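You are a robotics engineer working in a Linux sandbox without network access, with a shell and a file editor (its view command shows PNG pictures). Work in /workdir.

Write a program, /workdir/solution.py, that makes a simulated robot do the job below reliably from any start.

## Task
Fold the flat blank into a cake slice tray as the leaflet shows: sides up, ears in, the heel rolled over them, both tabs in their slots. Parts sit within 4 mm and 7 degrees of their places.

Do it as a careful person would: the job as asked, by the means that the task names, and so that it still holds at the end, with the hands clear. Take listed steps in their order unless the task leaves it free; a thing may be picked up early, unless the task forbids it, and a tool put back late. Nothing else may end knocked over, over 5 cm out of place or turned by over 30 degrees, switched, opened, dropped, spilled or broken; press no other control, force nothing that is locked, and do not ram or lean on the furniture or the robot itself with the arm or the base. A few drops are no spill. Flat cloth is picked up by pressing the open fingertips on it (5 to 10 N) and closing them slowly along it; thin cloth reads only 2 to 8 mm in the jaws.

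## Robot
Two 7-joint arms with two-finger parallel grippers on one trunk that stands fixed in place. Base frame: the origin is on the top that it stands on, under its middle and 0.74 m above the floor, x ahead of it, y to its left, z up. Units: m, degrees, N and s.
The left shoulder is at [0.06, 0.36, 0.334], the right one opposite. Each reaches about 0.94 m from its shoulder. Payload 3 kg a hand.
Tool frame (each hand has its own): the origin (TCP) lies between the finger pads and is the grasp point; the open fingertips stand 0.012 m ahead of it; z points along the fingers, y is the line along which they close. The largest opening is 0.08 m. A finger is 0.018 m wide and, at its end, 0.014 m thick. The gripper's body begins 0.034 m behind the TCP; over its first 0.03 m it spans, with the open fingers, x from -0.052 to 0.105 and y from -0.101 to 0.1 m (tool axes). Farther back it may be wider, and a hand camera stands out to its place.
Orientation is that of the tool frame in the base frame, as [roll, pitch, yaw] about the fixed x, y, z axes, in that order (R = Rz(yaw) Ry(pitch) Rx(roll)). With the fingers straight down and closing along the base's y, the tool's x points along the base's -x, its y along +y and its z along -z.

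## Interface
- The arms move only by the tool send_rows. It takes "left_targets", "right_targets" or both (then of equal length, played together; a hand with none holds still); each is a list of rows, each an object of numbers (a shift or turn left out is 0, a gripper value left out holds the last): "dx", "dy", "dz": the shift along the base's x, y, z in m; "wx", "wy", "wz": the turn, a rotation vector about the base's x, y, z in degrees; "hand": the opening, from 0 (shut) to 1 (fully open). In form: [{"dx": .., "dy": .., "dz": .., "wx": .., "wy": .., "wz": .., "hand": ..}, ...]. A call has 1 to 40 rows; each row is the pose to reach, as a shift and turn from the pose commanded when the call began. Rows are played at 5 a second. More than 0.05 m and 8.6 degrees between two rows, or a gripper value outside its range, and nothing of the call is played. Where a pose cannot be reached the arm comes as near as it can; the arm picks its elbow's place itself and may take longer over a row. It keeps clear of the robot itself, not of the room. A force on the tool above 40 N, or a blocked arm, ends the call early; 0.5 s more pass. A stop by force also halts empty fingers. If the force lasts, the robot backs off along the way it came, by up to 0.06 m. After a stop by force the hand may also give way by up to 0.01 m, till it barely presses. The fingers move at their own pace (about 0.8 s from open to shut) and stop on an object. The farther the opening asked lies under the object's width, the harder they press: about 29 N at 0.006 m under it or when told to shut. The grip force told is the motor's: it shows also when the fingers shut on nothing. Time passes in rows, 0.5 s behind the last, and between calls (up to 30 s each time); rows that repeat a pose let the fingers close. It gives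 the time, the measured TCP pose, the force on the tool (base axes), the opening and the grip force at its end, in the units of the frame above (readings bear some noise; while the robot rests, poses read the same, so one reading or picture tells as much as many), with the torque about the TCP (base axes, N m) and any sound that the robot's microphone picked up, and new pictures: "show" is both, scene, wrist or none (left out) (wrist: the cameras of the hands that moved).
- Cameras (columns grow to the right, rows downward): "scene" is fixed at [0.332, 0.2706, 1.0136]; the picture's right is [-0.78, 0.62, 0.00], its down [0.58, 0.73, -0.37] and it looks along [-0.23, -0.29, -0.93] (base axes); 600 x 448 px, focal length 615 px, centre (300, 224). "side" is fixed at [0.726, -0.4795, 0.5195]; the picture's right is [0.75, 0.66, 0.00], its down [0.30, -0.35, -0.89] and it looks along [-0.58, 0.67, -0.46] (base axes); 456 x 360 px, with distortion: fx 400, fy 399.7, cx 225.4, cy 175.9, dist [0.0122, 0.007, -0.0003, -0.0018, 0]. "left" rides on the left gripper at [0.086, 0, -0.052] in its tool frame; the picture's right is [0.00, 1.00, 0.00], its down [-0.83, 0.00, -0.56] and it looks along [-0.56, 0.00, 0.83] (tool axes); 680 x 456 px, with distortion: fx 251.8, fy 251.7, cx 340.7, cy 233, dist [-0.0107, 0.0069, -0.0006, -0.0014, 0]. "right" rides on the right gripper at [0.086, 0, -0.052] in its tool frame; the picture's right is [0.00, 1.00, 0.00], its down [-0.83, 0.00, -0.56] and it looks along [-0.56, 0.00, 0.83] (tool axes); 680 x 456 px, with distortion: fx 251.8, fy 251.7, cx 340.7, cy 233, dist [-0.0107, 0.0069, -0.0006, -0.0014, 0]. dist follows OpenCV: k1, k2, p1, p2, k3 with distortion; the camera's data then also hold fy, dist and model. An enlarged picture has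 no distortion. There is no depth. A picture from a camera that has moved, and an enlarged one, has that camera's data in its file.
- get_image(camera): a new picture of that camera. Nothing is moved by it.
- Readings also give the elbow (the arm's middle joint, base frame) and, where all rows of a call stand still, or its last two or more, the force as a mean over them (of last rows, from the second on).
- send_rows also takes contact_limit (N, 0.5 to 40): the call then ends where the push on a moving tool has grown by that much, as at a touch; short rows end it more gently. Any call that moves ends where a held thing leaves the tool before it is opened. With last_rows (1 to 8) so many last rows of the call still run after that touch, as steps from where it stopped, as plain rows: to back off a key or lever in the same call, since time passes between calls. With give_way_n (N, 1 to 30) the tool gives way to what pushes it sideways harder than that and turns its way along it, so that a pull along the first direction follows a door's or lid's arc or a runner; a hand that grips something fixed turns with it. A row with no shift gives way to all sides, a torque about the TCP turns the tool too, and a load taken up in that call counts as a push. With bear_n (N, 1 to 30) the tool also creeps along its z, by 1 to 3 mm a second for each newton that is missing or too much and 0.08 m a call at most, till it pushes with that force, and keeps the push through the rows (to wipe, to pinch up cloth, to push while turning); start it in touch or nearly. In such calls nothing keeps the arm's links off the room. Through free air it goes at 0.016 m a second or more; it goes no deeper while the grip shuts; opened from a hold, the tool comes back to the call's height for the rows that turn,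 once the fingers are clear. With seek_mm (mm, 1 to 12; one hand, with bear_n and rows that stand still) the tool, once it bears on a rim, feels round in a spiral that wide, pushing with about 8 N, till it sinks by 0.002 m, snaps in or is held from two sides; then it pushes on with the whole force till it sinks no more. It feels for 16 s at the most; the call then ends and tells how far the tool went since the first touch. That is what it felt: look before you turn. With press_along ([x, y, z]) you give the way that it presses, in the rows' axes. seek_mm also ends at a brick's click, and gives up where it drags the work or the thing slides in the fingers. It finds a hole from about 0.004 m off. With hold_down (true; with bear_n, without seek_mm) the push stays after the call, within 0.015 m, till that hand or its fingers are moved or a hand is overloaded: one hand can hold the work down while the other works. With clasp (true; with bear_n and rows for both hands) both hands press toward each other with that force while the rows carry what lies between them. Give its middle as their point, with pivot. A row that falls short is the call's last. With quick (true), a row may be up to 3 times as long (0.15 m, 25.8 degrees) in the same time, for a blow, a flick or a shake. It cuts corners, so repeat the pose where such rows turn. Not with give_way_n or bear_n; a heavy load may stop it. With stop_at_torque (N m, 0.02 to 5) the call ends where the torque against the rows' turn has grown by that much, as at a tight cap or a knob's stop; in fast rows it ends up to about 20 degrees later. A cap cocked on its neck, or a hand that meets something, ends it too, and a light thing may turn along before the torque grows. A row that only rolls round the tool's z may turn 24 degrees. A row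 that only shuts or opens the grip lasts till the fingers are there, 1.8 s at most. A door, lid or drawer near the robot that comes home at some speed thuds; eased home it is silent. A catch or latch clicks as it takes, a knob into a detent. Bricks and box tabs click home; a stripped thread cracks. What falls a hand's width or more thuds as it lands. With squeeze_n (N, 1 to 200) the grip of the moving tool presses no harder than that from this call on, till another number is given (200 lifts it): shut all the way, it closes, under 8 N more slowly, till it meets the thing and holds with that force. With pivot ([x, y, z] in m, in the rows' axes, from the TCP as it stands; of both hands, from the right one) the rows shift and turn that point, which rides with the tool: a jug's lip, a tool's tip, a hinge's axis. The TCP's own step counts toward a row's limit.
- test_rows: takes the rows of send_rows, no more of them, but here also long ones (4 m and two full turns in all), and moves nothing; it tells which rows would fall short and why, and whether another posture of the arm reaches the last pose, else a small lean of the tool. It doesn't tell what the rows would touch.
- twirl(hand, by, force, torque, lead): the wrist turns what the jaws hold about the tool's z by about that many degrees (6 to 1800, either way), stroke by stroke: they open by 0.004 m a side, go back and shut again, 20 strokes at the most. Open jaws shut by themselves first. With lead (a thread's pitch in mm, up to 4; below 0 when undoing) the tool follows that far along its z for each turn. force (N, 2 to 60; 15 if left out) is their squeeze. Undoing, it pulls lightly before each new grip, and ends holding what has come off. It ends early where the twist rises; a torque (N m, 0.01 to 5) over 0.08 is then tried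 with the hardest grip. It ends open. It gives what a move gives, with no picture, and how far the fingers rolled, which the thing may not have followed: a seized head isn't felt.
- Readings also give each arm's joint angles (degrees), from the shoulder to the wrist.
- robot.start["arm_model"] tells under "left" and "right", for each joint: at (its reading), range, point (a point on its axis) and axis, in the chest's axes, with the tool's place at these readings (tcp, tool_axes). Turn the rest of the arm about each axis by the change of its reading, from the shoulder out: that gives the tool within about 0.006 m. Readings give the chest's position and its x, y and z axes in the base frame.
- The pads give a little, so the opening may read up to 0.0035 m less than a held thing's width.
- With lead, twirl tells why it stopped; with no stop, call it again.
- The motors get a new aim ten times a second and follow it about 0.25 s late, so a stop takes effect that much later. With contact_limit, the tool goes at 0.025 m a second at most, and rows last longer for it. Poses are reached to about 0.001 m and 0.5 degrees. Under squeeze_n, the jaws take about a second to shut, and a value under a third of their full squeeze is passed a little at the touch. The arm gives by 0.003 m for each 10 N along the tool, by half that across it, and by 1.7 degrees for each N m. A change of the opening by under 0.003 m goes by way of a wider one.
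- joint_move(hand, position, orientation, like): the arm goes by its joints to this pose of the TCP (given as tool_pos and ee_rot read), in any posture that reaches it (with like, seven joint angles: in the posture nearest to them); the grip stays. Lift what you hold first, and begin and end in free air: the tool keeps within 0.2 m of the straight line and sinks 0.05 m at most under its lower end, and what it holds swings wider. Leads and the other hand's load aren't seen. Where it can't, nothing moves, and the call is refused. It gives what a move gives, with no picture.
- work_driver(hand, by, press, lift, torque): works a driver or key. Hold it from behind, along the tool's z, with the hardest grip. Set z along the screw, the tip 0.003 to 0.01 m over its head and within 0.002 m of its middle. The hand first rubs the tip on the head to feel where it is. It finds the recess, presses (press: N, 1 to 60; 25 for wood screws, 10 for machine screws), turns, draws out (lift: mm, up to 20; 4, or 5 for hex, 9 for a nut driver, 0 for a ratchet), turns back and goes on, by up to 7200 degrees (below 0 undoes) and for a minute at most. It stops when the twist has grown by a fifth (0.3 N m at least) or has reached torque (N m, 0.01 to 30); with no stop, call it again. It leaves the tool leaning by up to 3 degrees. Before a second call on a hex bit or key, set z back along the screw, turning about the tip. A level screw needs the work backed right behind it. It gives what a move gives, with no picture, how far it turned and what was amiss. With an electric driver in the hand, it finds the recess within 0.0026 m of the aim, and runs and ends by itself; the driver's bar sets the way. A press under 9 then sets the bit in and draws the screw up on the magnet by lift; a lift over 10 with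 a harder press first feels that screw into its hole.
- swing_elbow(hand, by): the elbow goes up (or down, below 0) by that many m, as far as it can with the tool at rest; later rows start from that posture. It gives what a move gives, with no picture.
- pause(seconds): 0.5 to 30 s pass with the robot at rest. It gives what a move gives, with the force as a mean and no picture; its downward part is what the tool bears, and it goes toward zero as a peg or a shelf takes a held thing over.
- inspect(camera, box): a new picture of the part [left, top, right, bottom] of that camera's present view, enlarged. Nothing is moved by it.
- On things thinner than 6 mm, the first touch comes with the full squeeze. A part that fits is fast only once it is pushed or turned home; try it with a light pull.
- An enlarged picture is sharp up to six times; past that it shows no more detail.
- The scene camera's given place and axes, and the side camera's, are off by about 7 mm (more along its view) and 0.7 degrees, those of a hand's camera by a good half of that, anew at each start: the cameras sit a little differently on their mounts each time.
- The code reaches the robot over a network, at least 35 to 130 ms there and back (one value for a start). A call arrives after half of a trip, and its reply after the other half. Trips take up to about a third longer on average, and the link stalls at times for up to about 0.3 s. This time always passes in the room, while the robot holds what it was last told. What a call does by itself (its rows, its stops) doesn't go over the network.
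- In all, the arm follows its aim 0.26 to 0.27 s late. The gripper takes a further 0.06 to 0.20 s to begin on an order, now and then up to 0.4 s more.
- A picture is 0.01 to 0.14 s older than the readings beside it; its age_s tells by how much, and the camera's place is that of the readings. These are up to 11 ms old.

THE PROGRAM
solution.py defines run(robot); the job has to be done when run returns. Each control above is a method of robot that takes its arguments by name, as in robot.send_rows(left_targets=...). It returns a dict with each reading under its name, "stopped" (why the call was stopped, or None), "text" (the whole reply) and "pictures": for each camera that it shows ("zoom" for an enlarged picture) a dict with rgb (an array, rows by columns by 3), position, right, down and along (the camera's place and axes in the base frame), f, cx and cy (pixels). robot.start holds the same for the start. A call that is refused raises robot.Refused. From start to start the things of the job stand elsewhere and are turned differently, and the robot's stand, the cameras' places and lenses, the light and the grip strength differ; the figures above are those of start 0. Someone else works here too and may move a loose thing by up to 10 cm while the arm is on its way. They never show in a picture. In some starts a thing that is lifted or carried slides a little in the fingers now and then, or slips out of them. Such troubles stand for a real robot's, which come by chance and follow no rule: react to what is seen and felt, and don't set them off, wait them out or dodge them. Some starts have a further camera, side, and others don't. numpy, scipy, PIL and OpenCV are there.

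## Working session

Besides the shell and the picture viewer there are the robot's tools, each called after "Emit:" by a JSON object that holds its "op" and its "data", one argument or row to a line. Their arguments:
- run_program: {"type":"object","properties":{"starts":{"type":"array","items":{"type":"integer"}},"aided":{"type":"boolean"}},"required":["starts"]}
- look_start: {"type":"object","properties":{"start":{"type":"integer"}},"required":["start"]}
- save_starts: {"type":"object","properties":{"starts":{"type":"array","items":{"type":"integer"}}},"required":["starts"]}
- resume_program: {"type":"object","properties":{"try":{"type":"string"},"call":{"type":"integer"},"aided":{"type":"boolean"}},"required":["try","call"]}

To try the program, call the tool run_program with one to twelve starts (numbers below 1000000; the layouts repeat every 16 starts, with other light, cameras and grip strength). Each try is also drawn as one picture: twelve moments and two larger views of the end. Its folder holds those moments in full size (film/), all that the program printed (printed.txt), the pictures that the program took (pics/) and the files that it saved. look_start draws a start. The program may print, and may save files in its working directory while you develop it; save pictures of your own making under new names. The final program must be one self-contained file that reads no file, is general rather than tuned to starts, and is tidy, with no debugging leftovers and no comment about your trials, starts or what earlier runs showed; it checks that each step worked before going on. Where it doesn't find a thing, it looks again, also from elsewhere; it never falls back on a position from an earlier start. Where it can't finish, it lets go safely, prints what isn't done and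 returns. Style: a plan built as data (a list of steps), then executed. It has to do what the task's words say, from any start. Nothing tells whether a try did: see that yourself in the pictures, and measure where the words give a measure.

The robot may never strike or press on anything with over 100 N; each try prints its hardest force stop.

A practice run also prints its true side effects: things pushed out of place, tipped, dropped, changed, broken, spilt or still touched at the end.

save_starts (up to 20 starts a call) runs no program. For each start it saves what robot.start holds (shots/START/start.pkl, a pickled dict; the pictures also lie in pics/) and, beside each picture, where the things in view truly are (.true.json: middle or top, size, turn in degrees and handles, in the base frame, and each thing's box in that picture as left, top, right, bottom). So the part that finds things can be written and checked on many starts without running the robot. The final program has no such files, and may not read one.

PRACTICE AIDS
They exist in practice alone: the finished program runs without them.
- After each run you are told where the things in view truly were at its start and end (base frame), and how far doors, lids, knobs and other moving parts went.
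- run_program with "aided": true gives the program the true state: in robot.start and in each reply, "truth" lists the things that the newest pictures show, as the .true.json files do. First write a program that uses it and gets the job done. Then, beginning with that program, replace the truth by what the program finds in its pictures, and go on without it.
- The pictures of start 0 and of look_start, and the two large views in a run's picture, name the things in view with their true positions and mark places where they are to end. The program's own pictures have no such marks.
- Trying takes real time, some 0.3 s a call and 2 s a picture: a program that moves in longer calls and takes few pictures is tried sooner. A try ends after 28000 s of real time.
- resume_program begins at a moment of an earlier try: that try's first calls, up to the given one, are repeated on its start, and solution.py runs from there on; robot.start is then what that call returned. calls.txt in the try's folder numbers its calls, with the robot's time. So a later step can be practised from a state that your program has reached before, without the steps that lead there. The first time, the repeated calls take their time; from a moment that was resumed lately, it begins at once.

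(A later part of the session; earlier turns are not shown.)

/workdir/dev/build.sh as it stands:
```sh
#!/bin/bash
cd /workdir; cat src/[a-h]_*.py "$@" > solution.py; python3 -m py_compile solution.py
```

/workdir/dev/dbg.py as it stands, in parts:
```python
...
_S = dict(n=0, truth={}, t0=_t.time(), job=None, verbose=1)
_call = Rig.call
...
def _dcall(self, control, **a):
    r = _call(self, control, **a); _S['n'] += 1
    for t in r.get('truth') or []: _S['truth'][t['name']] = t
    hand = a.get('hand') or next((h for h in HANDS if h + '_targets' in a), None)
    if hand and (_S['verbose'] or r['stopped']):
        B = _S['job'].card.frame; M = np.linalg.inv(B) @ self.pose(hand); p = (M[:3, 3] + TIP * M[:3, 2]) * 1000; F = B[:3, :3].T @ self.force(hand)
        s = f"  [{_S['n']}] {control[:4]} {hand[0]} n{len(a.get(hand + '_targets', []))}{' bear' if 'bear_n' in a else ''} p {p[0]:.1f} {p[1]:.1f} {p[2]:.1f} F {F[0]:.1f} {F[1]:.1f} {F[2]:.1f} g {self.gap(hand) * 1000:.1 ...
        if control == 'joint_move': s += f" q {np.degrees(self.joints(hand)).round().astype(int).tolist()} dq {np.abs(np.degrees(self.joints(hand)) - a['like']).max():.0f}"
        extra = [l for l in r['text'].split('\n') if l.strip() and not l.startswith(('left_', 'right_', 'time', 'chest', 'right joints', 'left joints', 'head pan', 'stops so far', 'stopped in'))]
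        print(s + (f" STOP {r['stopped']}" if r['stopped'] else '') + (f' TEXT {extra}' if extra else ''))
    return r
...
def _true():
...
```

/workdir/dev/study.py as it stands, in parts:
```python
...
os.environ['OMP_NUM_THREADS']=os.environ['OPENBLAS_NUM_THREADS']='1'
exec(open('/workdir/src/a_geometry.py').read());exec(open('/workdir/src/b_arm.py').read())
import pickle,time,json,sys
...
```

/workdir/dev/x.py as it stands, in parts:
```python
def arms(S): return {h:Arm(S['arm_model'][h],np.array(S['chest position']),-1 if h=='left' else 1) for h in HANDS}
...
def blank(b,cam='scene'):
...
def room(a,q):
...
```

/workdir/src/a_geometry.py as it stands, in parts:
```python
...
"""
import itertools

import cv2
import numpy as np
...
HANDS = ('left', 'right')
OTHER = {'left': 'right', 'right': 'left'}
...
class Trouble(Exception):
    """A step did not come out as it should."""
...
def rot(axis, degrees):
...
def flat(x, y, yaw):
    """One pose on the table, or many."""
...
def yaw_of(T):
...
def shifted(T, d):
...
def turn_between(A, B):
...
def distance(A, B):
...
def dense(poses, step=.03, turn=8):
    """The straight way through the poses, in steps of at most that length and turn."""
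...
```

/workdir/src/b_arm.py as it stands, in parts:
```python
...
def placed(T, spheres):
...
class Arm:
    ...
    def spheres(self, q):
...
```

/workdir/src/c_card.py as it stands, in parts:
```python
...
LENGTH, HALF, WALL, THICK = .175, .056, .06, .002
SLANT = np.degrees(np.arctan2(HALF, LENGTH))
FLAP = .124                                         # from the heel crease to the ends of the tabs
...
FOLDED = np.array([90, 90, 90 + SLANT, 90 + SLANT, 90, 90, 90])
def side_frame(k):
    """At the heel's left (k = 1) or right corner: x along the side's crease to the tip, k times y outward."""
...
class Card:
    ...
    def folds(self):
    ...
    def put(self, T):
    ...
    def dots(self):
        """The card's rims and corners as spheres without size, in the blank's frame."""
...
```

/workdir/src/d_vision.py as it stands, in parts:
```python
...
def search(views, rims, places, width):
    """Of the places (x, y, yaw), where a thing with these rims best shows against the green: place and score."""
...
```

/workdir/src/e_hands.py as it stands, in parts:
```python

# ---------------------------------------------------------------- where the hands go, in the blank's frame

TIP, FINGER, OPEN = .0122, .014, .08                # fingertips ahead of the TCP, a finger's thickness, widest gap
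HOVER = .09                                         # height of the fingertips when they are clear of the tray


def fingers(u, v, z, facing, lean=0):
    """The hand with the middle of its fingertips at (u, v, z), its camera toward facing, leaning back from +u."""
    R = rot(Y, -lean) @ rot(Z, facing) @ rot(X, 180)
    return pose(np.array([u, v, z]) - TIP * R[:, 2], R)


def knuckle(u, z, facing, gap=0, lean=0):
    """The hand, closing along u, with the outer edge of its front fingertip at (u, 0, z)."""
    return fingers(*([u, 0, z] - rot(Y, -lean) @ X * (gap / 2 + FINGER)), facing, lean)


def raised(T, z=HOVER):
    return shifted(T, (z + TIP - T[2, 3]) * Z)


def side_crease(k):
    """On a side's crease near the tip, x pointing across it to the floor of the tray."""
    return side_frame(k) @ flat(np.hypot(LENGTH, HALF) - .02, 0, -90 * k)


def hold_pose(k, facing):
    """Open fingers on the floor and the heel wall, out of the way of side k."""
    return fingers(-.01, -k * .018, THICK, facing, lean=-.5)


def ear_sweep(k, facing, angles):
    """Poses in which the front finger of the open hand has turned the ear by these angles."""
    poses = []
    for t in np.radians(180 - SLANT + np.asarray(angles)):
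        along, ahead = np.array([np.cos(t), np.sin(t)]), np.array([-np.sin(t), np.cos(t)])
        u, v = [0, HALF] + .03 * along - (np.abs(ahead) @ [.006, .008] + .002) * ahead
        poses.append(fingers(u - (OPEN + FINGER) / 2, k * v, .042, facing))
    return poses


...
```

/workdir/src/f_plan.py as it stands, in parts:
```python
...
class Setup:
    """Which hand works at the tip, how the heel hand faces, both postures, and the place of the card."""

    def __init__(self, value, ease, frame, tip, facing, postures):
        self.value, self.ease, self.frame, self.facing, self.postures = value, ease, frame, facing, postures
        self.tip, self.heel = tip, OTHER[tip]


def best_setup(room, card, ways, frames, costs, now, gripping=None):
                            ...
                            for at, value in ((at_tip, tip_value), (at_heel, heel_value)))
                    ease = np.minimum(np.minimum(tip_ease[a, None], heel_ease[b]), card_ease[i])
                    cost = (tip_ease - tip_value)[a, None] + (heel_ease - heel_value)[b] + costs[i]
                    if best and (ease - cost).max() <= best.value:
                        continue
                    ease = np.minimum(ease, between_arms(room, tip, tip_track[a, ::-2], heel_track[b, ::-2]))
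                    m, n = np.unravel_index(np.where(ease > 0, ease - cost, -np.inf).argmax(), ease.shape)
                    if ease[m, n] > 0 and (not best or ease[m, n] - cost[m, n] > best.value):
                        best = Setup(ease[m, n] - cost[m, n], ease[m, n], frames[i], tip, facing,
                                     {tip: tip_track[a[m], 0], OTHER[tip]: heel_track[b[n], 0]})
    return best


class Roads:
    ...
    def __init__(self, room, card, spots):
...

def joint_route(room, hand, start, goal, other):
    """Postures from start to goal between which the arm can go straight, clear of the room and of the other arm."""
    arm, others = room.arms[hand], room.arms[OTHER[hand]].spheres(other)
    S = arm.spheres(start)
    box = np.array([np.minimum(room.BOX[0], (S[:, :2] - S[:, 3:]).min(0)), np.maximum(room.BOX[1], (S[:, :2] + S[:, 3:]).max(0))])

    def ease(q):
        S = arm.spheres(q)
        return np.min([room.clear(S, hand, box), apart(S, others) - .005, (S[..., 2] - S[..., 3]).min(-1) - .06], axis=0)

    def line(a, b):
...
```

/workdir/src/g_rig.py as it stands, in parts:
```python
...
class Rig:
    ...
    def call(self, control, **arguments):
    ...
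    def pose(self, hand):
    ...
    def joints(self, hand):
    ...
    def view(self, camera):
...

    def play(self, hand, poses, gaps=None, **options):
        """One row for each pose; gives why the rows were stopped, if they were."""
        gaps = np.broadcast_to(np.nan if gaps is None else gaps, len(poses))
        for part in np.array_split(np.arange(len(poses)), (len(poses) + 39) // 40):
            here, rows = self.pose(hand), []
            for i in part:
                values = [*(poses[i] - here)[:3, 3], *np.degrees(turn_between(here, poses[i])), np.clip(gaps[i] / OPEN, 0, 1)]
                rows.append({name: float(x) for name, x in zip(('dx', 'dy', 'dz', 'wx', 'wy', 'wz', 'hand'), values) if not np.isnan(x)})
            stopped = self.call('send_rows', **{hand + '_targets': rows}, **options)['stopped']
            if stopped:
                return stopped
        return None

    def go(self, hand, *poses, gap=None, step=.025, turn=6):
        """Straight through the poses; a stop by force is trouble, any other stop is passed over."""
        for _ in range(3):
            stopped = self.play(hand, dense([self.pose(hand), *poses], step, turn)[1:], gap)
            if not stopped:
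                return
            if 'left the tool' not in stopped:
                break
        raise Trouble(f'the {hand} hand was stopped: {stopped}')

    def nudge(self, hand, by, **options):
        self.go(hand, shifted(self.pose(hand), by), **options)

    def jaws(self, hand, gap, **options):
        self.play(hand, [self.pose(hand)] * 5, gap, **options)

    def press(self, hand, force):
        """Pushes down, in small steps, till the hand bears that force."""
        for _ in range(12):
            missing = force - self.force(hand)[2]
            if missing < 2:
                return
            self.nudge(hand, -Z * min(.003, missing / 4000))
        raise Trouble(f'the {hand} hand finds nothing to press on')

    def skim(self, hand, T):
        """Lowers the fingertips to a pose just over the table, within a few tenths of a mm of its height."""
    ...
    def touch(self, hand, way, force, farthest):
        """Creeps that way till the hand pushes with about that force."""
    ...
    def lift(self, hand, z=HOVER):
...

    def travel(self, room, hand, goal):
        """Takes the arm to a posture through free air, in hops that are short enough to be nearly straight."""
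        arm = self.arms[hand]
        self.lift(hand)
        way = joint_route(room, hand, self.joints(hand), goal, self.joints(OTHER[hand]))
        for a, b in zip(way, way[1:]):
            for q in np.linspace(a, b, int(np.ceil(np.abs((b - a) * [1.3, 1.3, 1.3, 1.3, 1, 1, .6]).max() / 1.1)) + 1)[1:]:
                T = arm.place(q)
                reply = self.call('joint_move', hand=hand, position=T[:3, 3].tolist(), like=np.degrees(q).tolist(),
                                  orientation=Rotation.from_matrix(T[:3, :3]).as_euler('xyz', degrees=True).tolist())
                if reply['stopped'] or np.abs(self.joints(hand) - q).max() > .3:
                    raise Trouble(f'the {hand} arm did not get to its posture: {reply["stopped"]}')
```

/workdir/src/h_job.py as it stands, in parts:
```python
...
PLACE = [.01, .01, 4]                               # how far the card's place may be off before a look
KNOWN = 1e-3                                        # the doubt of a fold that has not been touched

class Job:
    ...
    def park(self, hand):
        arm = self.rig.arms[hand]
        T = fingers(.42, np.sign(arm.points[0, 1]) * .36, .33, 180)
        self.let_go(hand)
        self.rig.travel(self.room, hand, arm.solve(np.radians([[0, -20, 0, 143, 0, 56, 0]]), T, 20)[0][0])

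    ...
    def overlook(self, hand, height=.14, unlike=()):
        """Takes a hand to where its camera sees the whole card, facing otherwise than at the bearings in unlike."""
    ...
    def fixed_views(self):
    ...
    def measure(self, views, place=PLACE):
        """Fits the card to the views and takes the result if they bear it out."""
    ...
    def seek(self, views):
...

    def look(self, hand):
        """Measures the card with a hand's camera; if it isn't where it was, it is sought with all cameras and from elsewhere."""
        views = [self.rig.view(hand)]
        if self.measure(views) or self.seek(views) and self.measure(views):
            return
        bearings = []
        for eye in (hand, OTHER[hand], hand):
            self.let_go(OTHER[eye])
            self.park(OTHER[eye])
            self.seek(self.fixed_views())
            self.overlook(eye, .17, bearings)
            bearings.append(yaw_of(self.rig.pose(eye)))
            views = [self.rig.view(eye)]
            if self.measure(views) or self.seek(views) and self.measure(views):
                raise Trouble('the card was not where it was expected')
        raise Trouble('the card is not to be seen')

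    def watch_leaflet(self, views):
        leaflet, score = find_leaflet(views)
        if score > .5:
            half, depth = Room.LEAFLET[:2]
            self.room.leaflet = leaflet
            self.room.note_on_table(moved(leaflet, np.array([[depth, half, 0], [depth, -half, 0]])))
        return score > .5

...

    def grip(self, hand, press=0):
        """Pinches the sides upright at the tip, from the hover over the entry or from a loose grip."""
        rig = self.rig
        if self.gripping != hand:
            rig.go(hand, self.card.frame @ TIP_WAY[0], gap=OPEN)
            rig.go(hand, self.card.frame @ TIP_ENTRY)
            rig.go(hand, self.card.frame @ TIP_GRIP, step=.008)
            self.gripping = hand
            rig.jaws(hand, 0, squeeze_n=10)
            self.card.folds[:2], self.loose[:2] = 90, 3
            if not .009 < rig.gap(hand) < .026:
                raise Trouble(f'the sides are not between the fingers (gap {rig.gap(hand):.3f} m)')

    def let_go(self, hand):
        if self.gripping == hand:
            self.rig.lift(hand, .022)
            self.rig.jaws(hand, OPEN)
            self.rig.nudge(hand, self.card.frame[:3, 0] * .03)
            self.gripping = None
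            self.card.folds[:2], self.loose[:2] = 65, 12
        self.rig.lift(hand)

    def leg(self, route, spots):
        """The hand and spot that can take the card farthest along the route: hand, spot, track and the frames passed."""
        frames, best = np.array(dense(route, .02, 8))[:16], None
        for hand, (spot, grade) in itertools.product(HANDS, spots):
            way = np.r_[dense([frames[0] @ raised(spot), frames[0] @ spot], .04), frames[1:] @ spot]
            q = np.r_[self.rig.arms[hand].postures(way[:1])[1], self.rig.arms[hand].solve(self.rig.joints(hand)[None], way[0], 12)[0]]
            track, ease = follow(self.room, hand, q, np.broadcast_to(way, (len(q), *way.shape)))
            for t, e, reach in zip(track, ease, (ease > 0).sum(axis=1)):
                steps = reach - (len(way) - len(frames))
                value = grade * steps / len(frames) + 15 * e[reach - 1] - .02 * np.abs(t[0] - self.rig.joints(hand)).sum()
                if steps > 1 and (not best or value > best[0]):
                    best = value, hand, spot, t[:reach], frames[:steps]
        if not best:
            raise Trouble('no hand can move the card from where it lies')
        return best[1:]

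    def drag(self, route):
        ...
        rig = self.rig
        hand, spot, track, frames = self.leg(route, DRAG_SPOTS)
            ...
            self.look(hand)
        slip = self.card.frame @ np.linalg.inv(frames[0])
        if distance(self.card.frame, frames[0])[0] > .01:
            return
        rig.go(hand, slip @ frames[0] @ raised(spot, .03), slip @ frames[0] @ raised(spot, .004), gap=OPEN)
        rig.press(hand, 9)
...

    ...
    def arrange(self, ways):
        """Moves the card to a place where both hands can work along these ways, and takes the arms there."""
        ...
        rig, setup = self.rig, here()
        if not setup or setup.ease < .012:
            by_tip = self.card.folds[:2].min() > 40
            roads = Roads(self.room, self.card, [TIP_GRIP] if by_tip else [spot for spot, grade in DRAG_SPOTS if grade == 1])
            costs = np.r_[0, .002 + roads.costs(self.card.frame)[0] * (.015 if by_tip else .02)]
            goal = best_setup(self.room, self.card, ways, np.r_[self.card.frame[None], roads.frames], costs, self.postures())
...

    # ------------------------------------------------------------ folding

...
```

```bash
cd /workdir
python3 - <<'E'
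import re
p='src/a_geometry.py';s=open(p).read()
s=s.replace("import itertools\n","import itertools\nimport re\n");open(p,'w').write(s)

p='src/e_hands.py'
open(p,'w').write('''

# ---------------------------------------------------------------- where the hands go, in the blank's frame

TIP, FINGER, OPEN = .0122, .014, .08                # fingertips ahead of the TCP, a finger's thickness, widest gap
HOVER, HIGH = .09, .14                              # heights of the fingertips: clear of the walls, and of a raised flap


def fingers(u, v, z, facing, lean=0):
    """The hand with the middle of its fingertips at (u, v, z), its camera toward facing, leaning back from +u."""
    R = rot(Y, -lean) @ rot(Z, facing) @ rot(X, 180)
    return pose(np.array([u, v, z]) - TIP * R[:, 2], R)


def knuckle(facing, u, z, gap=0, lean=0, v=0):
    """The hand, closing along u, with the outer edge of its front fingertip at (u, v, z)."""
    return fingers(*([u, v, z] - rot(Y, -lean) @ X * (gap / 2 + FINGER)), facing, lean)


def raised(T, z=HOVER):
    return shifted(T, (z + TIP - T[2, 3]) * Z)


def drag_spot(u, facing, lean):
    """Open fingers that stand on their edges on the flap, where they have the best hold on the flat blank."""
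    return flat(u, 0, facing) @ fingers(.009 * np.sign(lean), 0, THICK + .0023, 0, lean)


def side_crease(k):
    """On a side's crease near the tip, x pointing across it to the floor of the tray."""
    return side_frame(k) @ flat(np.hypot(LENGTH, HALF) - .02, 0, -90 * k)


def hold_pose(k, facing):
    """Open fingers on the floor and the heel wall, out of the way of side k."""
    return fingers(-.01, -k * .018, THICK, facing, lean=-.5)


def ear_sweep(k, facing, angles):
    """Poses in which the front finger of the open hand has turned the ear by these angles."""
    poses = []
    for t in np.radians(180 - SLANT + np.asarray(angles)):
        along, ahead = np.array([np.cos(t), np.sin(t)]), np.array([-np.sin(t), np.cos(t)])
        u, v = [0, HALF] + .03 * along - (np.abs(ahead) @ [.006, .008] + .002) * ahead
        poses.append(fingers(u - (OPEN + FINGER) / 2, k * v, .042, facing))
    return poses


TIP_GRIP = fingers(.165, 0, .0195, 0)
TIP_ENTRY = fingers(.205, 0, .0195, 0)
TIP_WAY = [raised(TIP_ENTRY), TIP_ENTRY, TIP_GRIP]
DRAG_SPOTS = [(drag_spot(u, facing, lean), grade) for lean in (10, -10)           # and how well each moves the blank
              for u, facings, grade in ((-.011, (0, 180), 1), (-.05, (0, 180), .8), (-.059, (90, -90), .7)) for facing in facings]
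TAB = .012                                          # a finger here meets one of the tabs

# Ways of the heel hand's knuckle: u, z, gap, lean, v.
RAISE_HEEL = [(-.13, .007, 0, 0, TAB), (-.122, .008, 0, 0, TAB), (-.114, .02, 0, 0, TAB), (-.104, .034, 0, 0, TAB),
              (-.092, .044, 0, 0, TAB), (-.078, .048, 0, 0, .008), (-.066, .051, 0, 0, .004), (-.056, .0625, 0, 0, 0),
              (-.042, .073, 0, 0, 0), (-.022, .081, .02, 4, 0), (0, .084, .045, 9, 0), (.022, .081, .06, 15, 0),
              (.033, .077, .06, 15, 0)]
ROLL_HEEL = [RAISE_HEEL[-1], (.043, .073, .05, 15, 0), (.046, .069, .037, 15, 0), (.044, .058, .034, 15, 0),
             (.04, .046, .029, 10, 0), (.034, .036, .023, 5, 0), (.028, .031, .016, 0, 0)]


def sides_ways(facing):
    """The ways of the tip hand and of the heel hand while the sides are creased."""
    tip = [side_crease(k) @ knuckle(90 * k, u, z) for k in (1, -1)
           for u, z in ((-.065, HOVER), (-.065, 0), (.025, .04), (-.04, .08))]
    return tip, [raised(hold_pose(1, facing)), hold_pose(1, facing), hold_pose(-1, facing)]


def ears_ways(facing):
    left, right = (ear_sweep(k, facing, (-15, 50, 110, 166)) for k in (1, -1))
    return TIP_WAY, [fingers(-.06, 0, HOVER, facing)] + left + right[::-1]


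def heel_ways(facing):
    return TIP_WAY, [fingers(-.08, 0, HIGH, facing), knuckle(facing, -.13, .06), knuckle(facing, -.13, 0),
                     *(knuckle(facing, *point) for point in (RAISE_HEEL[6], RAISE_HEEL[-1], ROLL_HEEL[3], ROLL_HEEL[-1]))]
''')

p='src/g_rig.py';s=open(p).read()
a=s.index("    def play(");b=s.index("    def nudge(")
s=s[:a]+'''    def play(self, hand, poses, gaps=None, **options):
        """One row for each pose. Rows go on where the card has only come free of the fingers; any other stop is trouble."""
        gaps, first, stops = np.broadcast_to(np.nan if gaps is None else gaps, len(poses)), 0, 0
        while first < len(poses):
            here, rows = self.pose(hand), []
            for T, gap in zip(poses[first:first + 40], gaps[first:]):
                values = [*(T - here)[:3, 3], *np.degrees(turn_between(here, T)), np.clip(gap / OPEN, 0, 1)]
                rows.append({name: float(x) for name, x in zip(('dx', 'dy', 'dz', 'wx', 'wy', 'wz', 'hand'), values) if not np.isnan(x)})
            stopped = self.call('send_rows', **{hand + '_targets': rows}, **options)['stopped']
            stops += bool(stopped)
            if stopped and ('left the tool' not in stopped or stops > 3):
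                raise Trouble(f'the {hand} hand {stopped}')
            row = re.search(r'row (\\d+)', stopped or '')
            first += max(int(row[1]) - 2, 0) if row else 40

    def go(self, hand, *poses, gap=None, step=.025, turn=6):
        """Straight through the poses."""
        self.play(hand, dense([self.pose(hand), *poses], step, turn)[1:], gap)
        if max(np.divide(distance(self.pose(hand), poses[-1]), [.012, 6])) > 1:
            raise Trouble(f'the {hand} hand falls short of its way')

    def trace(self, hand, frame, facing, points):
        """Leads the knuckle slowly through points (u, z, gap, lean, v) of a frame, from the first one on."""
        rows = np.vstack([np.linspace(a, b, int(np.max(np.abs(np.subtract(b, a)) / [.003, .003, .008, 3, .003])) + 2)[1:]
                          for a, b in zip(points, points[1:])])
        self.play(hand, [frame @ knuckle(facing, *row) for row in rows], rows[:, 2])

'''+s[b:]
s=s.replace('''    def travel(self, room, hand, goal):''','''    def travel(self, room, card, hand, goal):''').replace("joint_route(room, hand, self.joints","joint_route(room, card, hand, self.joints")
s=s.replace("            if missing < 2:","            if missing < 1.5:")
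open(p,'w').write(s)

p='src/f_plan.py';s=open(p).read()
s=s.replace('''def joint_route(room, hand, start, goal, other):
    """Postures from start to goal between which the arm can go straight, clear of the room and of the other arm."""
    arm, others = room.arms[hand], room.arms[OTHER[hand]].spheres(other)''','''def joint_route(room, card, hand, start, goal, other):
    """Postures from start to goal between which the arm can go straight, clear of the room, the card and the other arm."""
    arm, others = room.arms[hand], np.r_[room.arms[OTHER[hand]].spheres(other), placed(card.frame, card.dots())]''')
s=s.replace('''    def __init__(self, value, ease, frame, tip, facing, postures):
        self.value, self.ease, self.frame, self.facing, self.postures = value, ease, frame, facing, postures
''','''    def __init__(self, ways, value, ease, frame, tip, facing, postures):
        self.ways, self.value, self.ease, self.frame, self.facing, self.postures = ways, value, ease, frame, facing, postures
''').replace("best = Setup(ease","best = Setup(ways, ease")
open(p,'w').write(s)
E
cat > /tmp/tail.py <<'E'
    # ------------------------------------------------------------ folding

    def expect(self, which, angles, loose):
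        self.card.folds[which], self.loose[which] = angles, loose

    def take_stations(self, ways):
        """Has both hands ready for these ways, the heel hand hovering, and the card freshly measured."""
        if not self.setup or self.setup.ways is not ways:
            self.arrange(ways)
        return self.setup.tip, self.setup.heel, self.setup.facing

    def hover(self, z=HOVER):
        """Takes the heel hand up and back to where its ways begin, and measures the card."""
        setup = self.setup
        self.rig.lift(setup.heel, z)
        self.rig.go(setup.heel, self.card.frame @ setup.ways(setup.facing)[1][0])
        self.look(setup.heel, setup.tip)

    def pick_up_edge(self, hand, crease, facing, width, radius):
        """Lifts a flat panel by the friction of a finger's back on its edge, far enough to stay up a little."""
        rig, inward = self.rig, crease[:3, 0]
        start = crease @ knuckle(facing, -width - .005, .0005)
        rig.go(hand, raised(start, .075), gap=0)
        rig.skim(hand, start)
        rig.touch(hand, inward, 4.5, .011)
        for first, last, lean in ((0, 26, 0), (26, 54, 33)):
            t, here = np.radians(np.linspace(first, last, 23)), rig.pose(hand)
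            arc = radius * (np.outer(np.cos(t[0]) - np.cos(t), inward) + np.outer(np.sin(t) - np.sin(t[0]), Z))
            way = inward * np.cos(np.radians(lean)) - Z * np.sin(np.radians(lean))
            rig.play(hand, [shifted(here, d) for d in arc[1:]], bear_n=4.5, press_along=way.tolist())
        rig.nudge(hand, -inward * .012 + Z * .004, step=.004)
        rig.go(hand, crease @ knuckle(facing, -width - .008, .05), step=.008)

    def fold_side(self, k):
        """Creases a side past upright, so that it stays up."""
        rig, i = self.rig, (1 - k) // 2
        tip, heel, facing = self.take_stations(sides_ways)
        hold = self.card.frame @ hold_pose(k, facing)
        rig.go(heel, raised(hold), raised(hold, .004), gap=OPEN)
        rig.press(heel, 24)
        rig.go(tip, self.card.frame @ side_crease(k) @ knuckle(90 * k, -WALL - .005, HOVER), gap=0)
        self.look(tip, heel)
        if distance(self.card.frame @ hold_pose(k, facing), hold)[0] > .005:
            raise Trouble('the blank has moved')
        if self.card.folds[i] < 14:
            self.expect(i, 18, 15)
            self.pick_up_edge(tip, self.card.frame @ side_crease(k), 90 * k, WALL, WALL)
            self.look(tip, heel)
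            if self.card.folds[i] < 14:
                raise Trouble('the side did not come up')
        crease, t = self.card.frame @ side_crease(k), np.radians(np.linspace(self.card.folds[i], 70, 8))
        edge = WALL * np.c_[-np.cos(t), np.sin(t)]
        way = np.r_[edge - np.c_[np.full(8, .001), np.linspace(min(.013, edge[0, 1] - .003), .008, 8)], [[0, .047], [.012, .045], [.02, .042]]]
        rig.go(tip, crease @ knuckle(90 * k, way[0, 0] - .005, way[0, 1]), step=.01)
        self.expect(i, 40, 25)
        rig.go(tip, *(crease @ knuckle(90 * k, u, z) for u, z in way), step=.003)
        rig.go(tip, *(crease @ knuckle(90 * k, u, z) for u, z in ((0, .047), (-.045, .05), (-.05, HOVER))), step=.01)
        self.expect(i, 57, 15)
        self.hover()
        if self.card.folds[i] < 45:
            raise Trouble('the side does not stay up')

    def fold_ear(self, k):
        """With the sides held upright, turns an ear in till it nearly lies on its side, so that it stays across the heel."""
        rig, i = self.rig, 2 + (1 - k) // 2
        tip, heel, facing = self.take_stations(ears_ways)
        self.grip(tip)
        rig.press(tip, 17)
        self.look(heel, tip)
        sweep = [self.card.frame @ T for T in ear_sweep(k, facing, np.arange(-15, 172, 6))]
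        rig.go(heel, raised(sweep[0], .08), sweep[0], gap=OPEN)
        self.expect(i, 50, 40)
        rig.go(heel, *sweep[1:], *sweep[-3:14:-2])
        self.expect(i, 90, 10)
        self.hover()
        if self.card.folds[i] < 80:
            raise Trouble('the ear does not stay in')

    def raise_heel(self):
        """Swings the flap up over the ears; the sides lean out meanwhile, or the ears would bar the heel wall."""
        rig = self.rig
        tip, heel, facing = self.take_stations(heel_ways)
        self.grip(tip)
        rig.jaws(tip, .044)
        self.expect(SIDES, 65, 6)
        rig.press(tip, 15)
        self.look(heel, tip)
        if self.card.folds[FLAP_FOLDS].sum() < 13:
            self.expect(FLAP_FOLDS, (0, 12, 6), (2, 10, 4))
            self.pick_up_edge(heel, self.card.frame @ pose(TAB * Y), facing, FLAP, .065)
            self.look(heel, tip)
            if self.card.folds[FLAP_FOLDS].sum() < 13:
                raise Trouble('the flap did not come up')
        rig.go(heel, *(self.card.frame @ knuckle(facing, -.13, z, v=TAB) for z in (.05, .007)), gap=0, step=.015)
        self.expect(FLAP_FOLDS, (25, 35, 8), (25, 20, 8))
        rig.trace(heel, self.card.frame, facing, RAISE_HEEL)
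        self.expect(FLAP_FOLDS, (65, 76, 19), (8, 8, 5))
        rig.nudge(tip, .013 * Z)
        self.pinch(tip)
        rig.press(tip, 12)
        self.expect(EARS, 106, 3)
        self.look(heel, tip)
        if self.card.folds[4] < 50:
            raise Trouble('the heel wall has not come up')

    def roll_heel(self):
        """Folds the inner wall down over the ears and pinches it against the heel wall, which sets the tabs."""
        rig, heel, facing = self.rig, self.setup.heel, self.setup.facing
        rig.go(heel, self.card.frame @ knuckle(facing, *ROLL_HEEL[0]), step=.003)
        rig.trace(heel, self.card.frame, facing, ROLL_HEEL)
        self.expect(FLAP_FOLDS, (90, 105, 56), (2, 5, 8))
        for u, gap in ((.0045, .013), (.003, .009), (.0025, .005), (.0025, 0)):
            rig.play(heel, [self.card.frame @ fingers(u, 0, .031, facing)] * 4, gap)
            rig.view(heel)
        rig.jaws(heel, .03)
        self.expect(FLAP_FOLDS, 90, 4)
        rig.view(heel)

    def finish(self):
        self.hover(HIGH)
        self.let_go(self.setup.tip)
        self.expect(SIDES, 84, 6)
        self.look(*HANDS)
        if np.abs(self.card.folds - FOLDED)[[0, 1, 4]].max() > 10:
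            raise Trouble('the tray springs open')
        for hand in HANDS:
            self.rig.lift(hand, HIGH)

    def recover(self):
        """After trouble: both hands off the card, and the card measured anew."""
        setup, self.setup = self.setup, None
        self.withdraw()
        if self.room.leaflet is not None:
            self.look(*HANDS, patient=True)

    def withdraw(self):
        for hand in sorted(HANDS, key=lambda hand: hand == self.gripping):
            self.let_go(hand)


# What is done, by which method with which arguments, and how many steps to go back after trouble.
PLAN = [('find the blank and the leaflet', Job.survey, (), 0),
        ('measure the blank and the cameras', Job.calibrate, (), 0),
        ('fold the left side up', Job.fold_side, (1,), 0),
        ('fold the right side up', Job.fold_side, (-1,), 0),
        ('turn the left ear in', Job.fold_ear, (1,), 0),
        ('turn the right ear in', Job.fold_ear, (-1,), 0),
        ('raise the heel wall', Job.raise_heel, (), 0),
        ('roll the heel over the ears and set the tabs', Job.roll_heel, (), 1),
        ('let go and see that the tray holds', Job.finish, (), 2)]
ATTEMPTS = 5


def run(robot, job=None, at=0):
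    job, troubles, shaken = job or Job(robot), [0] * len(PLAN), False
    while at < len(PLAN):
        name, step, arguments, back = PLAN[at]
        try:
            if shaken:
                job.recover()
            step(job, *arguments)
            at, shaken = at + 1, False
        except Trouble as trouble:
            print(f'{name}: {trouble}')
            troubles[at] += 1
            if troubles[at] == ATTEMPTS:
                break
            at, shaken = at - back, True
    else:
        print('the tray is folded')
        return
    job.withdraw()
    print('not done:', '; '.join(entry[0] for entry in PLAN[at:]))
E
python3 - <<'E'
p='/workdir/src/h_job.py';s=open(p).read()
s=s[:s.index("    # ------------------------------------------------------------ folding")]+open('/tmp/tail.py').read()
s=s.replace("rig.travel(self.room, ","rig.travel(self.room, self.card, ")
s=s.replace("KNOWN = 1e-3 ","SIDES, EARS, FLAP_FOLDS = slice(0, 2), slice(2, 4), slice(4, 7)\nKNOWN = 1e-3 ")
a=s.index("    def look(");b=s.index("    def watch_leaflet")
s=s[:a]+'''    def look(self, *hands, patient=False):
        """Measures the card with these hands' cameras; if it isn't where it was, it is sought with all and from elsewhere."""
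        views = [self.rig.view(hand) for hand in hands]
        if self.measure(views) or self.seek(views) and self.measure(views):
            return
        if not patient:
            raise Trouble('the card is not where it was')
        bearings = []
        for eye in hands * 2:
            self.park(OTHER[eye])
            self.seek(self.fixed_views())
            self.overlook(eye, .17, bearings)
            bearings.append(yaw_of(self.rig.pose(eye)))
            views = [self.rig.view(eye)]
            if self.measure(views) or self.seek(views) and self.measure(views):
                return
        raise Trouble('the card is not to be seen')

'''+s[b:]
a=s.index("    def grip(");b=s.index("    def leg(")
s=s[:a]+'''    def pinch(self, hand):
        self.rig.jaws(hand, 0, squeeze_n=11)
        self.expect(SIDES, 90, 3)
        if not .009 < self.rig.gap(hand) < .026:
            raise Trouble(f'the sides are not between the fingers (gap {self.rig.gap(hand):.3f} m)')

    def grip(self, hand):
        """Pinches the sides upright at the tip, from the hover over the entry."""
        if self.gripping != hand:
            self.rig.go(hand, *(self.card.frame @ T for T in TIP_WAY[:2]), gap=OPEN)
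            self.gripping = hand
            self.rig.go(hand, self.card.frame @ TIP_GRIP, step=.008)
            self.pinch(hand)

    def let_go(self, hand):
        rig = self.rig
        if self.gripping == hand:
            rig.lift(hand, .021)
            rig.jaws(hand, OPEN, squeeze_n=200)
            self.gripping = None
            self.expect(SIDES, 60, 15)
        rig.lift(hand)

'''+s[b:]
a=s.index("        rig.go(hand, slip @ frames[0] @ raised(spot, .03)");b=s.index("        rig.lift(hand)\n        self.look(hand)")
s=s[:a]+'''        rig.go(hand, *(self.card.frame @ shifted(spot, z * Z) for z in (.03, .002)), gap=OPEN)
        rig.press(hand, 9)
        grasp = np.linalg.inv(self.card.frame) @ rig.pose(hand)
        try:
            rig.go(hand, *frames[1:] @ grasp, step=.004, turn=2)
        finally:
            self.card.put(rig.pose(hand) @ np.linalg.inv(grasp))
'''+s[b:]
s=s.replace("        slip = self.card.frame @ np.linalg.inv(frames[0])\n","")
s=s.replace("if not setup or setup.ease < .012:","if not setup or setup.ease < .014:").replace("(.015 if by_tip else .02)","(.012 if by_tip else .012)")
open(p,'w').write(s)

p='/workdir/dev/dbg.py';s=open(p).read()
s=s.replace("    r = _call(self, control, **a); _S['n'] += 1\n","""    try: r = _call(self, control, **a)
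    except Trouble as t:
        print('REFUSED', t, {h: np.degrees(self.joints(h)).round().astype(int).tolist() for h in HANDS}, a.get('hand'), np.round(a.get('like', 0)).tolist(), np.round(a.get('position', 0), 3)); raise
    _S['n'] += 1
    if control == 'get_image' and _S['verbose'] > 1 and _true(): print('   true', np.nan_to_num(_true()[1], nan=-99).round(1))
""").replace("    hand = a.get('hand') or","    if control == 'get_image' and _S.get('ang') and _true(): print('   true', np.nan_to_num(_true()[1], nan=-99).round(1))\n    hand = a.get('hand') or")
s=s.replace("    if control == 'get_image' and _S['verbose'] > 1 and _true(): print('   true', np.nan_to_num(_true()[1], nan=-99).round(1))\n","")
s+='''
import pickle as _p, base64 as _b
def _wrap(i, name, step):
    def f(job, *a):
        print(f"== [{_S['n']}] {name} t {_t.time() - _S['t0']:.0f}"); _S['ang'] = i >= 7
        su = job.setup and dict(vars(job.setup), ways=job.setup.ways.__name__)
        st = dict(at=i, n=_S['n'], state=job.card.state, loose=job.loose, gripping=job.gripping, setup=su, leaflet=job.room.leaflet, table=job.room.table,
                  mounts=job.rig.mounts, now={k: v for k, v in job.rig.now.items() if k not in ('pictures', 'truth', 'text')})
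        open(f"state_{_S['n']:03d}.txt", 'w').write(_b.b64encode(_p.dumps(st)).decode())
        return step(job, *a)
    return f
PLAN = [(n, _wrap(i, n, s), a, b) for i, (n, s, a, b) in enumerate(PLAN)]
def _resume(robot, code):
    st = _p.loads(_b.b64decode(code))
    class R:
        start = dict(st['now'], pictures=dict.fromkeys(st['mounts']))
        def __getattr__(self, k): return getattr(robot, k)
    job = Job(R()); job.card.state[:] = st['state']; job.loose = st['loose']; job.gripping = st['gripping']; job.room.leaflet = st['leaflet']; job.room.table = st['table']; job.rig.mounts = st['mounts']
    if st['setup']:
        job.setup = Setup.__new__(Setup); vars(job.setup).update(st['setup'], ways=globals()[st['setup']['ways']])
    _S['n'] = st['n']; return job, st['at']
'''
open(p,'w').write(s)
E
cat > dev/res.sh <<'E'
#!/bin/bash
# res.sh RUN CALL [extra.py]: build a solution that resumes at that step
cd /workdir; f=$(ls runs/$1*/state_$(printf %03d $2).txt runs/$1*/*/state_$(printf %03d $2).txt 2>/dev/null | head -1)
printf "\n_run = run\ndef run(robot): _run(robot, *_resume(robot, '%s'))\n" "$(cat $f)" > /tmp/res.py
dev/build.sh dev/dbg.py /tmp/res.py $3; echo $f
E
chmod +x dev/res.sh; dev/build.sh dev/dbg.py; python3 -c "import solution"; grep -n "knuckle(" src/h_job.py | cut -c1-160 | head -20
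```

```text
273:        start = crease @ knuckle(facing, -width - .005, .0005)
283:        rig.go(hand, crease @ knuckle(facing, -width - .008, .05), step=.008)
292:        rig.go(tip, self.card.frame @ side_crease(k) @ knuckle(90 * k, -WALL - .005, HOVER), gap=0)
305:        rig.go(tip, crease @ knuckle(90 * k, way[0, 0] - .005, way[0, 1]), step=.01)
307:        rig.go(tip, *(crease @ knuckle(90 * k, u, z) for u, z in way), step=.003)
308:        rig.go(tip, *(crease @ knuckle(90 * k, u, z) for u, z in ((0, .047), (-.045, .05), (-.05, HOVER))), step=.01)
345:        rig.go(heel, *(self.card.frame @ knuckle(facing, -.13, z, v=TAB) for z in (.05, .007)), gap=0, step=.015)
360:        rig.go(heel, self.card.frame @ knuckle(facing, *ROLL_HEEL[0]), step=.003)
```

Emit:
{"op": "run_program", "data": {
  "starts": [7],
  "aided": true
}}

```text
start 7: the program ran to its end; ended at 60 s after 52 calls; force stops 6, the hardest at 59 N; side effects: slice left side is still touched; slice leaflet is still touched; picture: runs/042_start7/film.png
truly, at the start (base frame, m): cake slice blank middle [0.293, -0.001, 0.001], turned -148.0 degrees; leaflet middle [0.514, -0.135, 0.133], turned -88.0 degrees; cake slice blank left side middle [0.347, 0.021, 0.001], turned to -0.0 degrees (shut 90.0, open 0.0); cake slice blank right side middle [0.249, -0.041, 0.001], turned to -0.0 degrees (shut 90.0, open 0.0)
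truly, at the end (base frame, m): cake slice blank middle [-0.049, -0.061, 0.004], turned -130.0 degrees; leaflet middle [0.159, -0.069, 0.136], turned -69.0 degrees; cake slice blank left side middle [-0.005, -0.024, 0.017], turned to -0.3 degrees (shut 90.0, open 0.0); cake slice blank right side middle [-0.077, -0.111, -0.004], turned to 0.0 degrees (shut 90.0, open 0.0); cake slice blank heel wall middle [-0.134, 0.016, -0.021], turned to -0.3 degrees (shut 90.0, open 0.0)
truly, parts that move: cake slice blank left side turns from 90 (shut) to 0 (open) degrees: -0 at the start, -0.3 to -0 on the way, -0.3 at the end; cake slice blank right side turns from 90 (shut) to 0 (open) degrees: -0 at the start, -0 to -0 on the way, 0 at the end; cake slice blank left ear turns from 107 (shut) to 0 (open) degrees: -0 at the start, -0 to 0.2 on the way, 0.2 at the end; cake slice blank heel wall turns from 90 (shut) to 0 (open) degrees: -0 at the start, -0.3 to -0 on the way, -0.3 at the end; cake slice blank wall top turns from 90 (shut) to 0 (open) degrees: -0 at the start, -0 to 0.1 on the way, 0.1 at the end; cake slice blank inner wall turns from 90 (shut) to 0 (open) degrees: -0 at the start, -0 to -0 on the way, -0 at the end; cake slice blank right ear turns from 107 (shut) to 0 (open) degrees: -0 at the start, -0 to -0 on the way, -0 at the end
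 STOP stopped (left hand): the arm was blocked (hand on something outside); the commanded pose is now the measured one TEXT ['the left wrist leant on something, up to 42 N', 'hardest press of base, trunk or arm so far: 41 N', 'stopped (left hand): the arm was blocked (hand on something outside); the commanded pose is now the measured one']
measure the blank and the cameras: the left arm did not get to its posture: stopped (left hand): the arm was blocked (hand on something outside); the commanded pose is now the measured one
[46] fit -0.0772 0.0364 317.1 moved [0.129 6.327] -0.9 folds [0 0 0 0 0 0 0] agree 0.00 stray 0.28 doubt 7.8 7.4 3.7 | err 3.2 52.1 -2.9 true [0 0 0 0 0 0 0] tilt 16
[46] find_card [ 0.134 -0.055 92.667] score 0.37
  [47] join r n0 p 635.1 44.0 329.6 F 1.0 0.1 -0.4 g 80.0 q [0, -34, 0, 150, 0, 64, 0] dq 0 TEXT ['the left wrist leant on something, up to 6 N', 'hardest press of base, trunk or arm so far: 41 N']
[49] find_card [ -0.094   0.017 310.   ] score 0.36
  [50] join l n0 p 251.8 247.8 132.4 F 0.5 0.2 0.9 g 79.8 q [-2, 1, 66, 149, -28, 50, -35] dq 42 STOP stopped (left hand): the arm was blocked (hand on something outside); the commanded pose is now the measured one TEXT ['the left wrist leant on something, up to 39 N', 'hardest press of base, trunk or arm so far: 41 N', 'stopped (left hand): the arm was blocked (hand on something outside); the commanded pose is now the measured one']
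  [51] join r n0 p 635.0 44.1 329.6 F 0.3 -0.4 0.5 g 80.0 q [0, -34, 0, 150, 0, 64, 0] dq 0 TEXT ['the left wrist leant on something, up to 5 N', 'hardest press of base, trunk or arm so far: 41 N']
  [52] join l n0 p 252.7 244.5 130.7 F -0.3 -0.6 0.4 g 79.8 q [-2, 2, 66, 149, -28, 50, -35] dq 42 STOP stopped (left hand): the arm was blocked (hand on something outside); the commanded pose is now the measured one TEXT ['the left wrist leant on something, up to 42 N', 'hardest press of base, trunk or arm so far: 41 N', 'stopped (left hand): the arm was blocked (hand on something outside); the commanded pose is now the measured one']
measure the blank and the cameras: the left arm did not get to its posture: stopped (left hand): the arm was blocked (hand on something outside); the commanded pose is now the measured one
not done: measure the blank and the cameras; fold the left side up; fold the right side up; turn the left ear in; turn the right ear in; raise the heel wall; roll the heel over the ears and set the tabs; let go and see that the tray holds
```

```bash
cd /workdir && head -40 runs/042_start7/printed.txt | cut -c1-330
```

```text
== [0] find the blank and the leaflet t 2
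[2] leaflet [ 0.424 -0.126] 1 score 0.97
[2] find_card [  0.253   0.086 302.   ] score 0.96
[2] find_card [  0.253   0.086 302.   ] score 0.96
== [2] measure the blank and the cameras t 7
  [3] join l n0 p 63.9 216.9 242.0 F -1.0 -1.0 0.8 g 79.8 q [22, -8, 5, 141, 2, 48, -65] dq 1
  [4] join l n0 p 45.8 25.2 189.7 F -0.8 0.6 0.8 g 79.8 q [43, -16, 9, 158, 4, 38, -132] dq 0
[5] find_card [  0.239   0.074 302.   ] score 0.94
  [6] join l n0 p 60.6 -31.5 176.5 F 1.2 0.6 0.7 g 79.8 q [34, -12, 34, 155, -15, 37, -147] dq 2
  [7] join l n0 p 60.6 -131.0 161.8 F -0.6 0.0 -0.4 g 79.8 q [20, -9, 64, 152, -31, 37, -165] dq 1
  [8] join l n0 p 46.3 -61.5 102.8 F 0.1 -1.0 -0.3 g 79.8 q [-6, 9, 74, 153, -42, 36, -169] dq 0
  [9] join l n0 p 55.3 -15.6 109.8 F 0.6 -0.5 0.4 g 79.8 q [-34, 28, 85, 154, -53, 36, -173] dq 2
  [11] join l n0 p 43.6 -8.2 126.6 F 0.5 -1.1 0.1 g 79.8 q [-45, 28, 95, 156, -50, 38, -86] dq 1
  [12] join l n0 p 30.2 -0.0 139.9 F 1.1 0.3 0.1 g 79.8 q [-55, 28, 104, 159, -47, 39, 1] dq 1
  [14] join l n0 p -65.9 153.8 84.0 F -0.2 -0.3 0.6 g 79.8 q [-34, 7, 67, 156, -30, 47, 0] dq 3
  [15] join l n0 p -121.6 272.6 182.3 F -0.9 0.3 -0.3 g 79.8 q [-17, -13, 33, 153, -16, 56, 0] dq 2
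  [16] join l n0 p -147.0 305.1 330.5 F 1.3 0.2 -0.8 g 79.8 q [0, -34, 0, 150, 0, 64, 0] dq 0
  [17] join r n0 p 41.0 4.0 218.8 F 0.6 1.1 -1.3 g 80.0 q [30, -10, 33, 144, 7, 44, 31] dq 5 STOP stopped (right hand): the force on the tool passed its limit at 55 N (the readings are from after the stop); the commanded pose is now the measured one TEXT ['stopped (right hand): the force on the tool passed its limit at 55 N (the
  [18] join l n0 p -147.0 305.0 330.2 F 0.8 0.1 -0.4 g 79.8 q [0, -34, 0, 150, 0, 64, 0] dq 0
  [19] join r n0 p 31.5 -13.2 214.9 F 0.5 -0.2 -0.4 g 80.0 q [32, -11, 34, 146, 8, 44, 31] dq 5 STOP stopped (right hand): the force on the tool passed its limit at 59 N (the readings are from after the stop); the commanded pose is now the measured one TEXT ['stopped (right hand): the force on the tool passed its limit at 59 N (
measure the blank and the cameras: the right arm did not get to its posture: stopped (right hand): the force on the tool passed its limit at 59 N (the readings are from after the stop); the commanded pose is now the measured one
[21] fit 0.2390 0.0736 302.0 moved [-0. 0.] 0.0 folds [0 0 0 0 0 0 0] agree 0.00 stray 0.26 doubt 10.0 10.0 4.0 | err 200.5 232.2 -16.0 true [0 0 0 0 0 0 0]
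[21] find_card [  0.27   -0.181 103.333] score 0.14
  [22] join r n0 p 463.8 -76.3 329.7 F 0.8 0.4 -1.0 g 80.0 q [0, -34, 0, 150, 0, 64, 0] dq 0
[24] find_card [ -0.081   0.032 318.   ] score 0.65
  [25] join l n0 p 255.4 435.6 256.8 F 0.2 0.3 -0.2 g 79.8 q [0, -22, 41, 149, -21, 60, -15] dq 1
  [26] join l n0 p 275.9 310.4 207.9 F 1.2 2.4 1.6 g 79.8 q [-1, -16, 64, 148, -32, 57, -26] dq 21 STOP stopped (left hand): the force on the tool passed its limit at 40 N (the readings are from after the stop); the commanded pose is now the measured one TEXT ['stopped (left hand): the force on the tool passed its limit at 40 N 
  [27] join r n0 p 635.1 44.1 329.6 F 0.0 -0.5 -0.4 g 80.0 q [0, -34, 0, 150, 0, 64, 0] dq 0
  [28] join l n0 p 262.5 295.1 173.8 F 0.8 0.7 0.3 g 79.8 q [-4, -9, 67, 149, -33, 56, -27] dq 22 STOP stopped (left hand): the force on the tool passed its limit at 40 N (the readings are from after the stop); the commanded pose is now the measured one TEXT ['stopped (left hand): the force on the tool passed its limit at 40 N (
measure the blank and the cameras: the left arm did not get to its posture: stopped (left hand): the force on the tool passed its limit at 40 N (the readings are from after the stop); the commanded pose is now the measured one
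[30] fit -0.0815 0.0318 318.0 moved [ 0. -0.] 0.0 folds [0 0 0 0 0 0 0] agree 0.00 stray 0.04 doubt 10.0 10.0 4.0 | err 3.0 46.4 -3.0 true [0 0 0 0 0 0 0] tilt 16
[30] find_card [  0.152  -0.039 103.333] score 0.37
  [31] join r n0 p 635.2 44.0 329.6 F 0.2 -0.6 0.0 g 80.0 q [0, -34, 0, 150, 0, 64, 0] dq 0
[33] find_card [ -0.092   0.017 310.667] score 0.38
  [34] join l n0 p 257.4 278.6 156.7 F 0.5 1.7 0.1 g 79.8 q [-3, -6, 66, 149, -29, 53, -32] dq 22 STOP stopped (left hand): the force on the tool passed its limit at 40 N (the readings are from after the stop); the commanded pose is now the measured one TEXT ['stopped (left hand): the force on the tool passed its limit at 40 N (
  [35] join r n0 p 635.1 44.0 329.6 F -0.2 0.7 0.0 g 80.0 q [0, -34, 0, 150, 0, 64, 0] dq 0
  [36] join l n0 p 252.8 262.1 142.9 F 1.6 1.0 2.1 g 79.8 q [-2, -4, 66, 150, -26, 50, -36] dq 45 STOP stopped (left hand): the force on the tool passed its limit at 40 N (the readings are from after the stop); the commanded pose is now the measured one TEXT ['stopped (left hand): the force on the tool passed its limit at 40 N (
measure the blank and the cameras: the left arm did not get to its posture: stopped (left hand): the force on the tool passed its limit at 40 N (the readings are from after the stop); the commanded pose is now the measured one
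[38] fit -0.0740 0.0399 317.1 moved [ 0.12 11.037] -0.9 folds [0 0 0 0 0 0 0] agree 0.00 stray 0.35 doubt 7.6 7.1 3.9 | err 4.4 56.8 -3.9 true [0 0 0 0 0 0 0] tilt 16
[38] find_card [  0.184  -0.099 310.667] score 0.39
```

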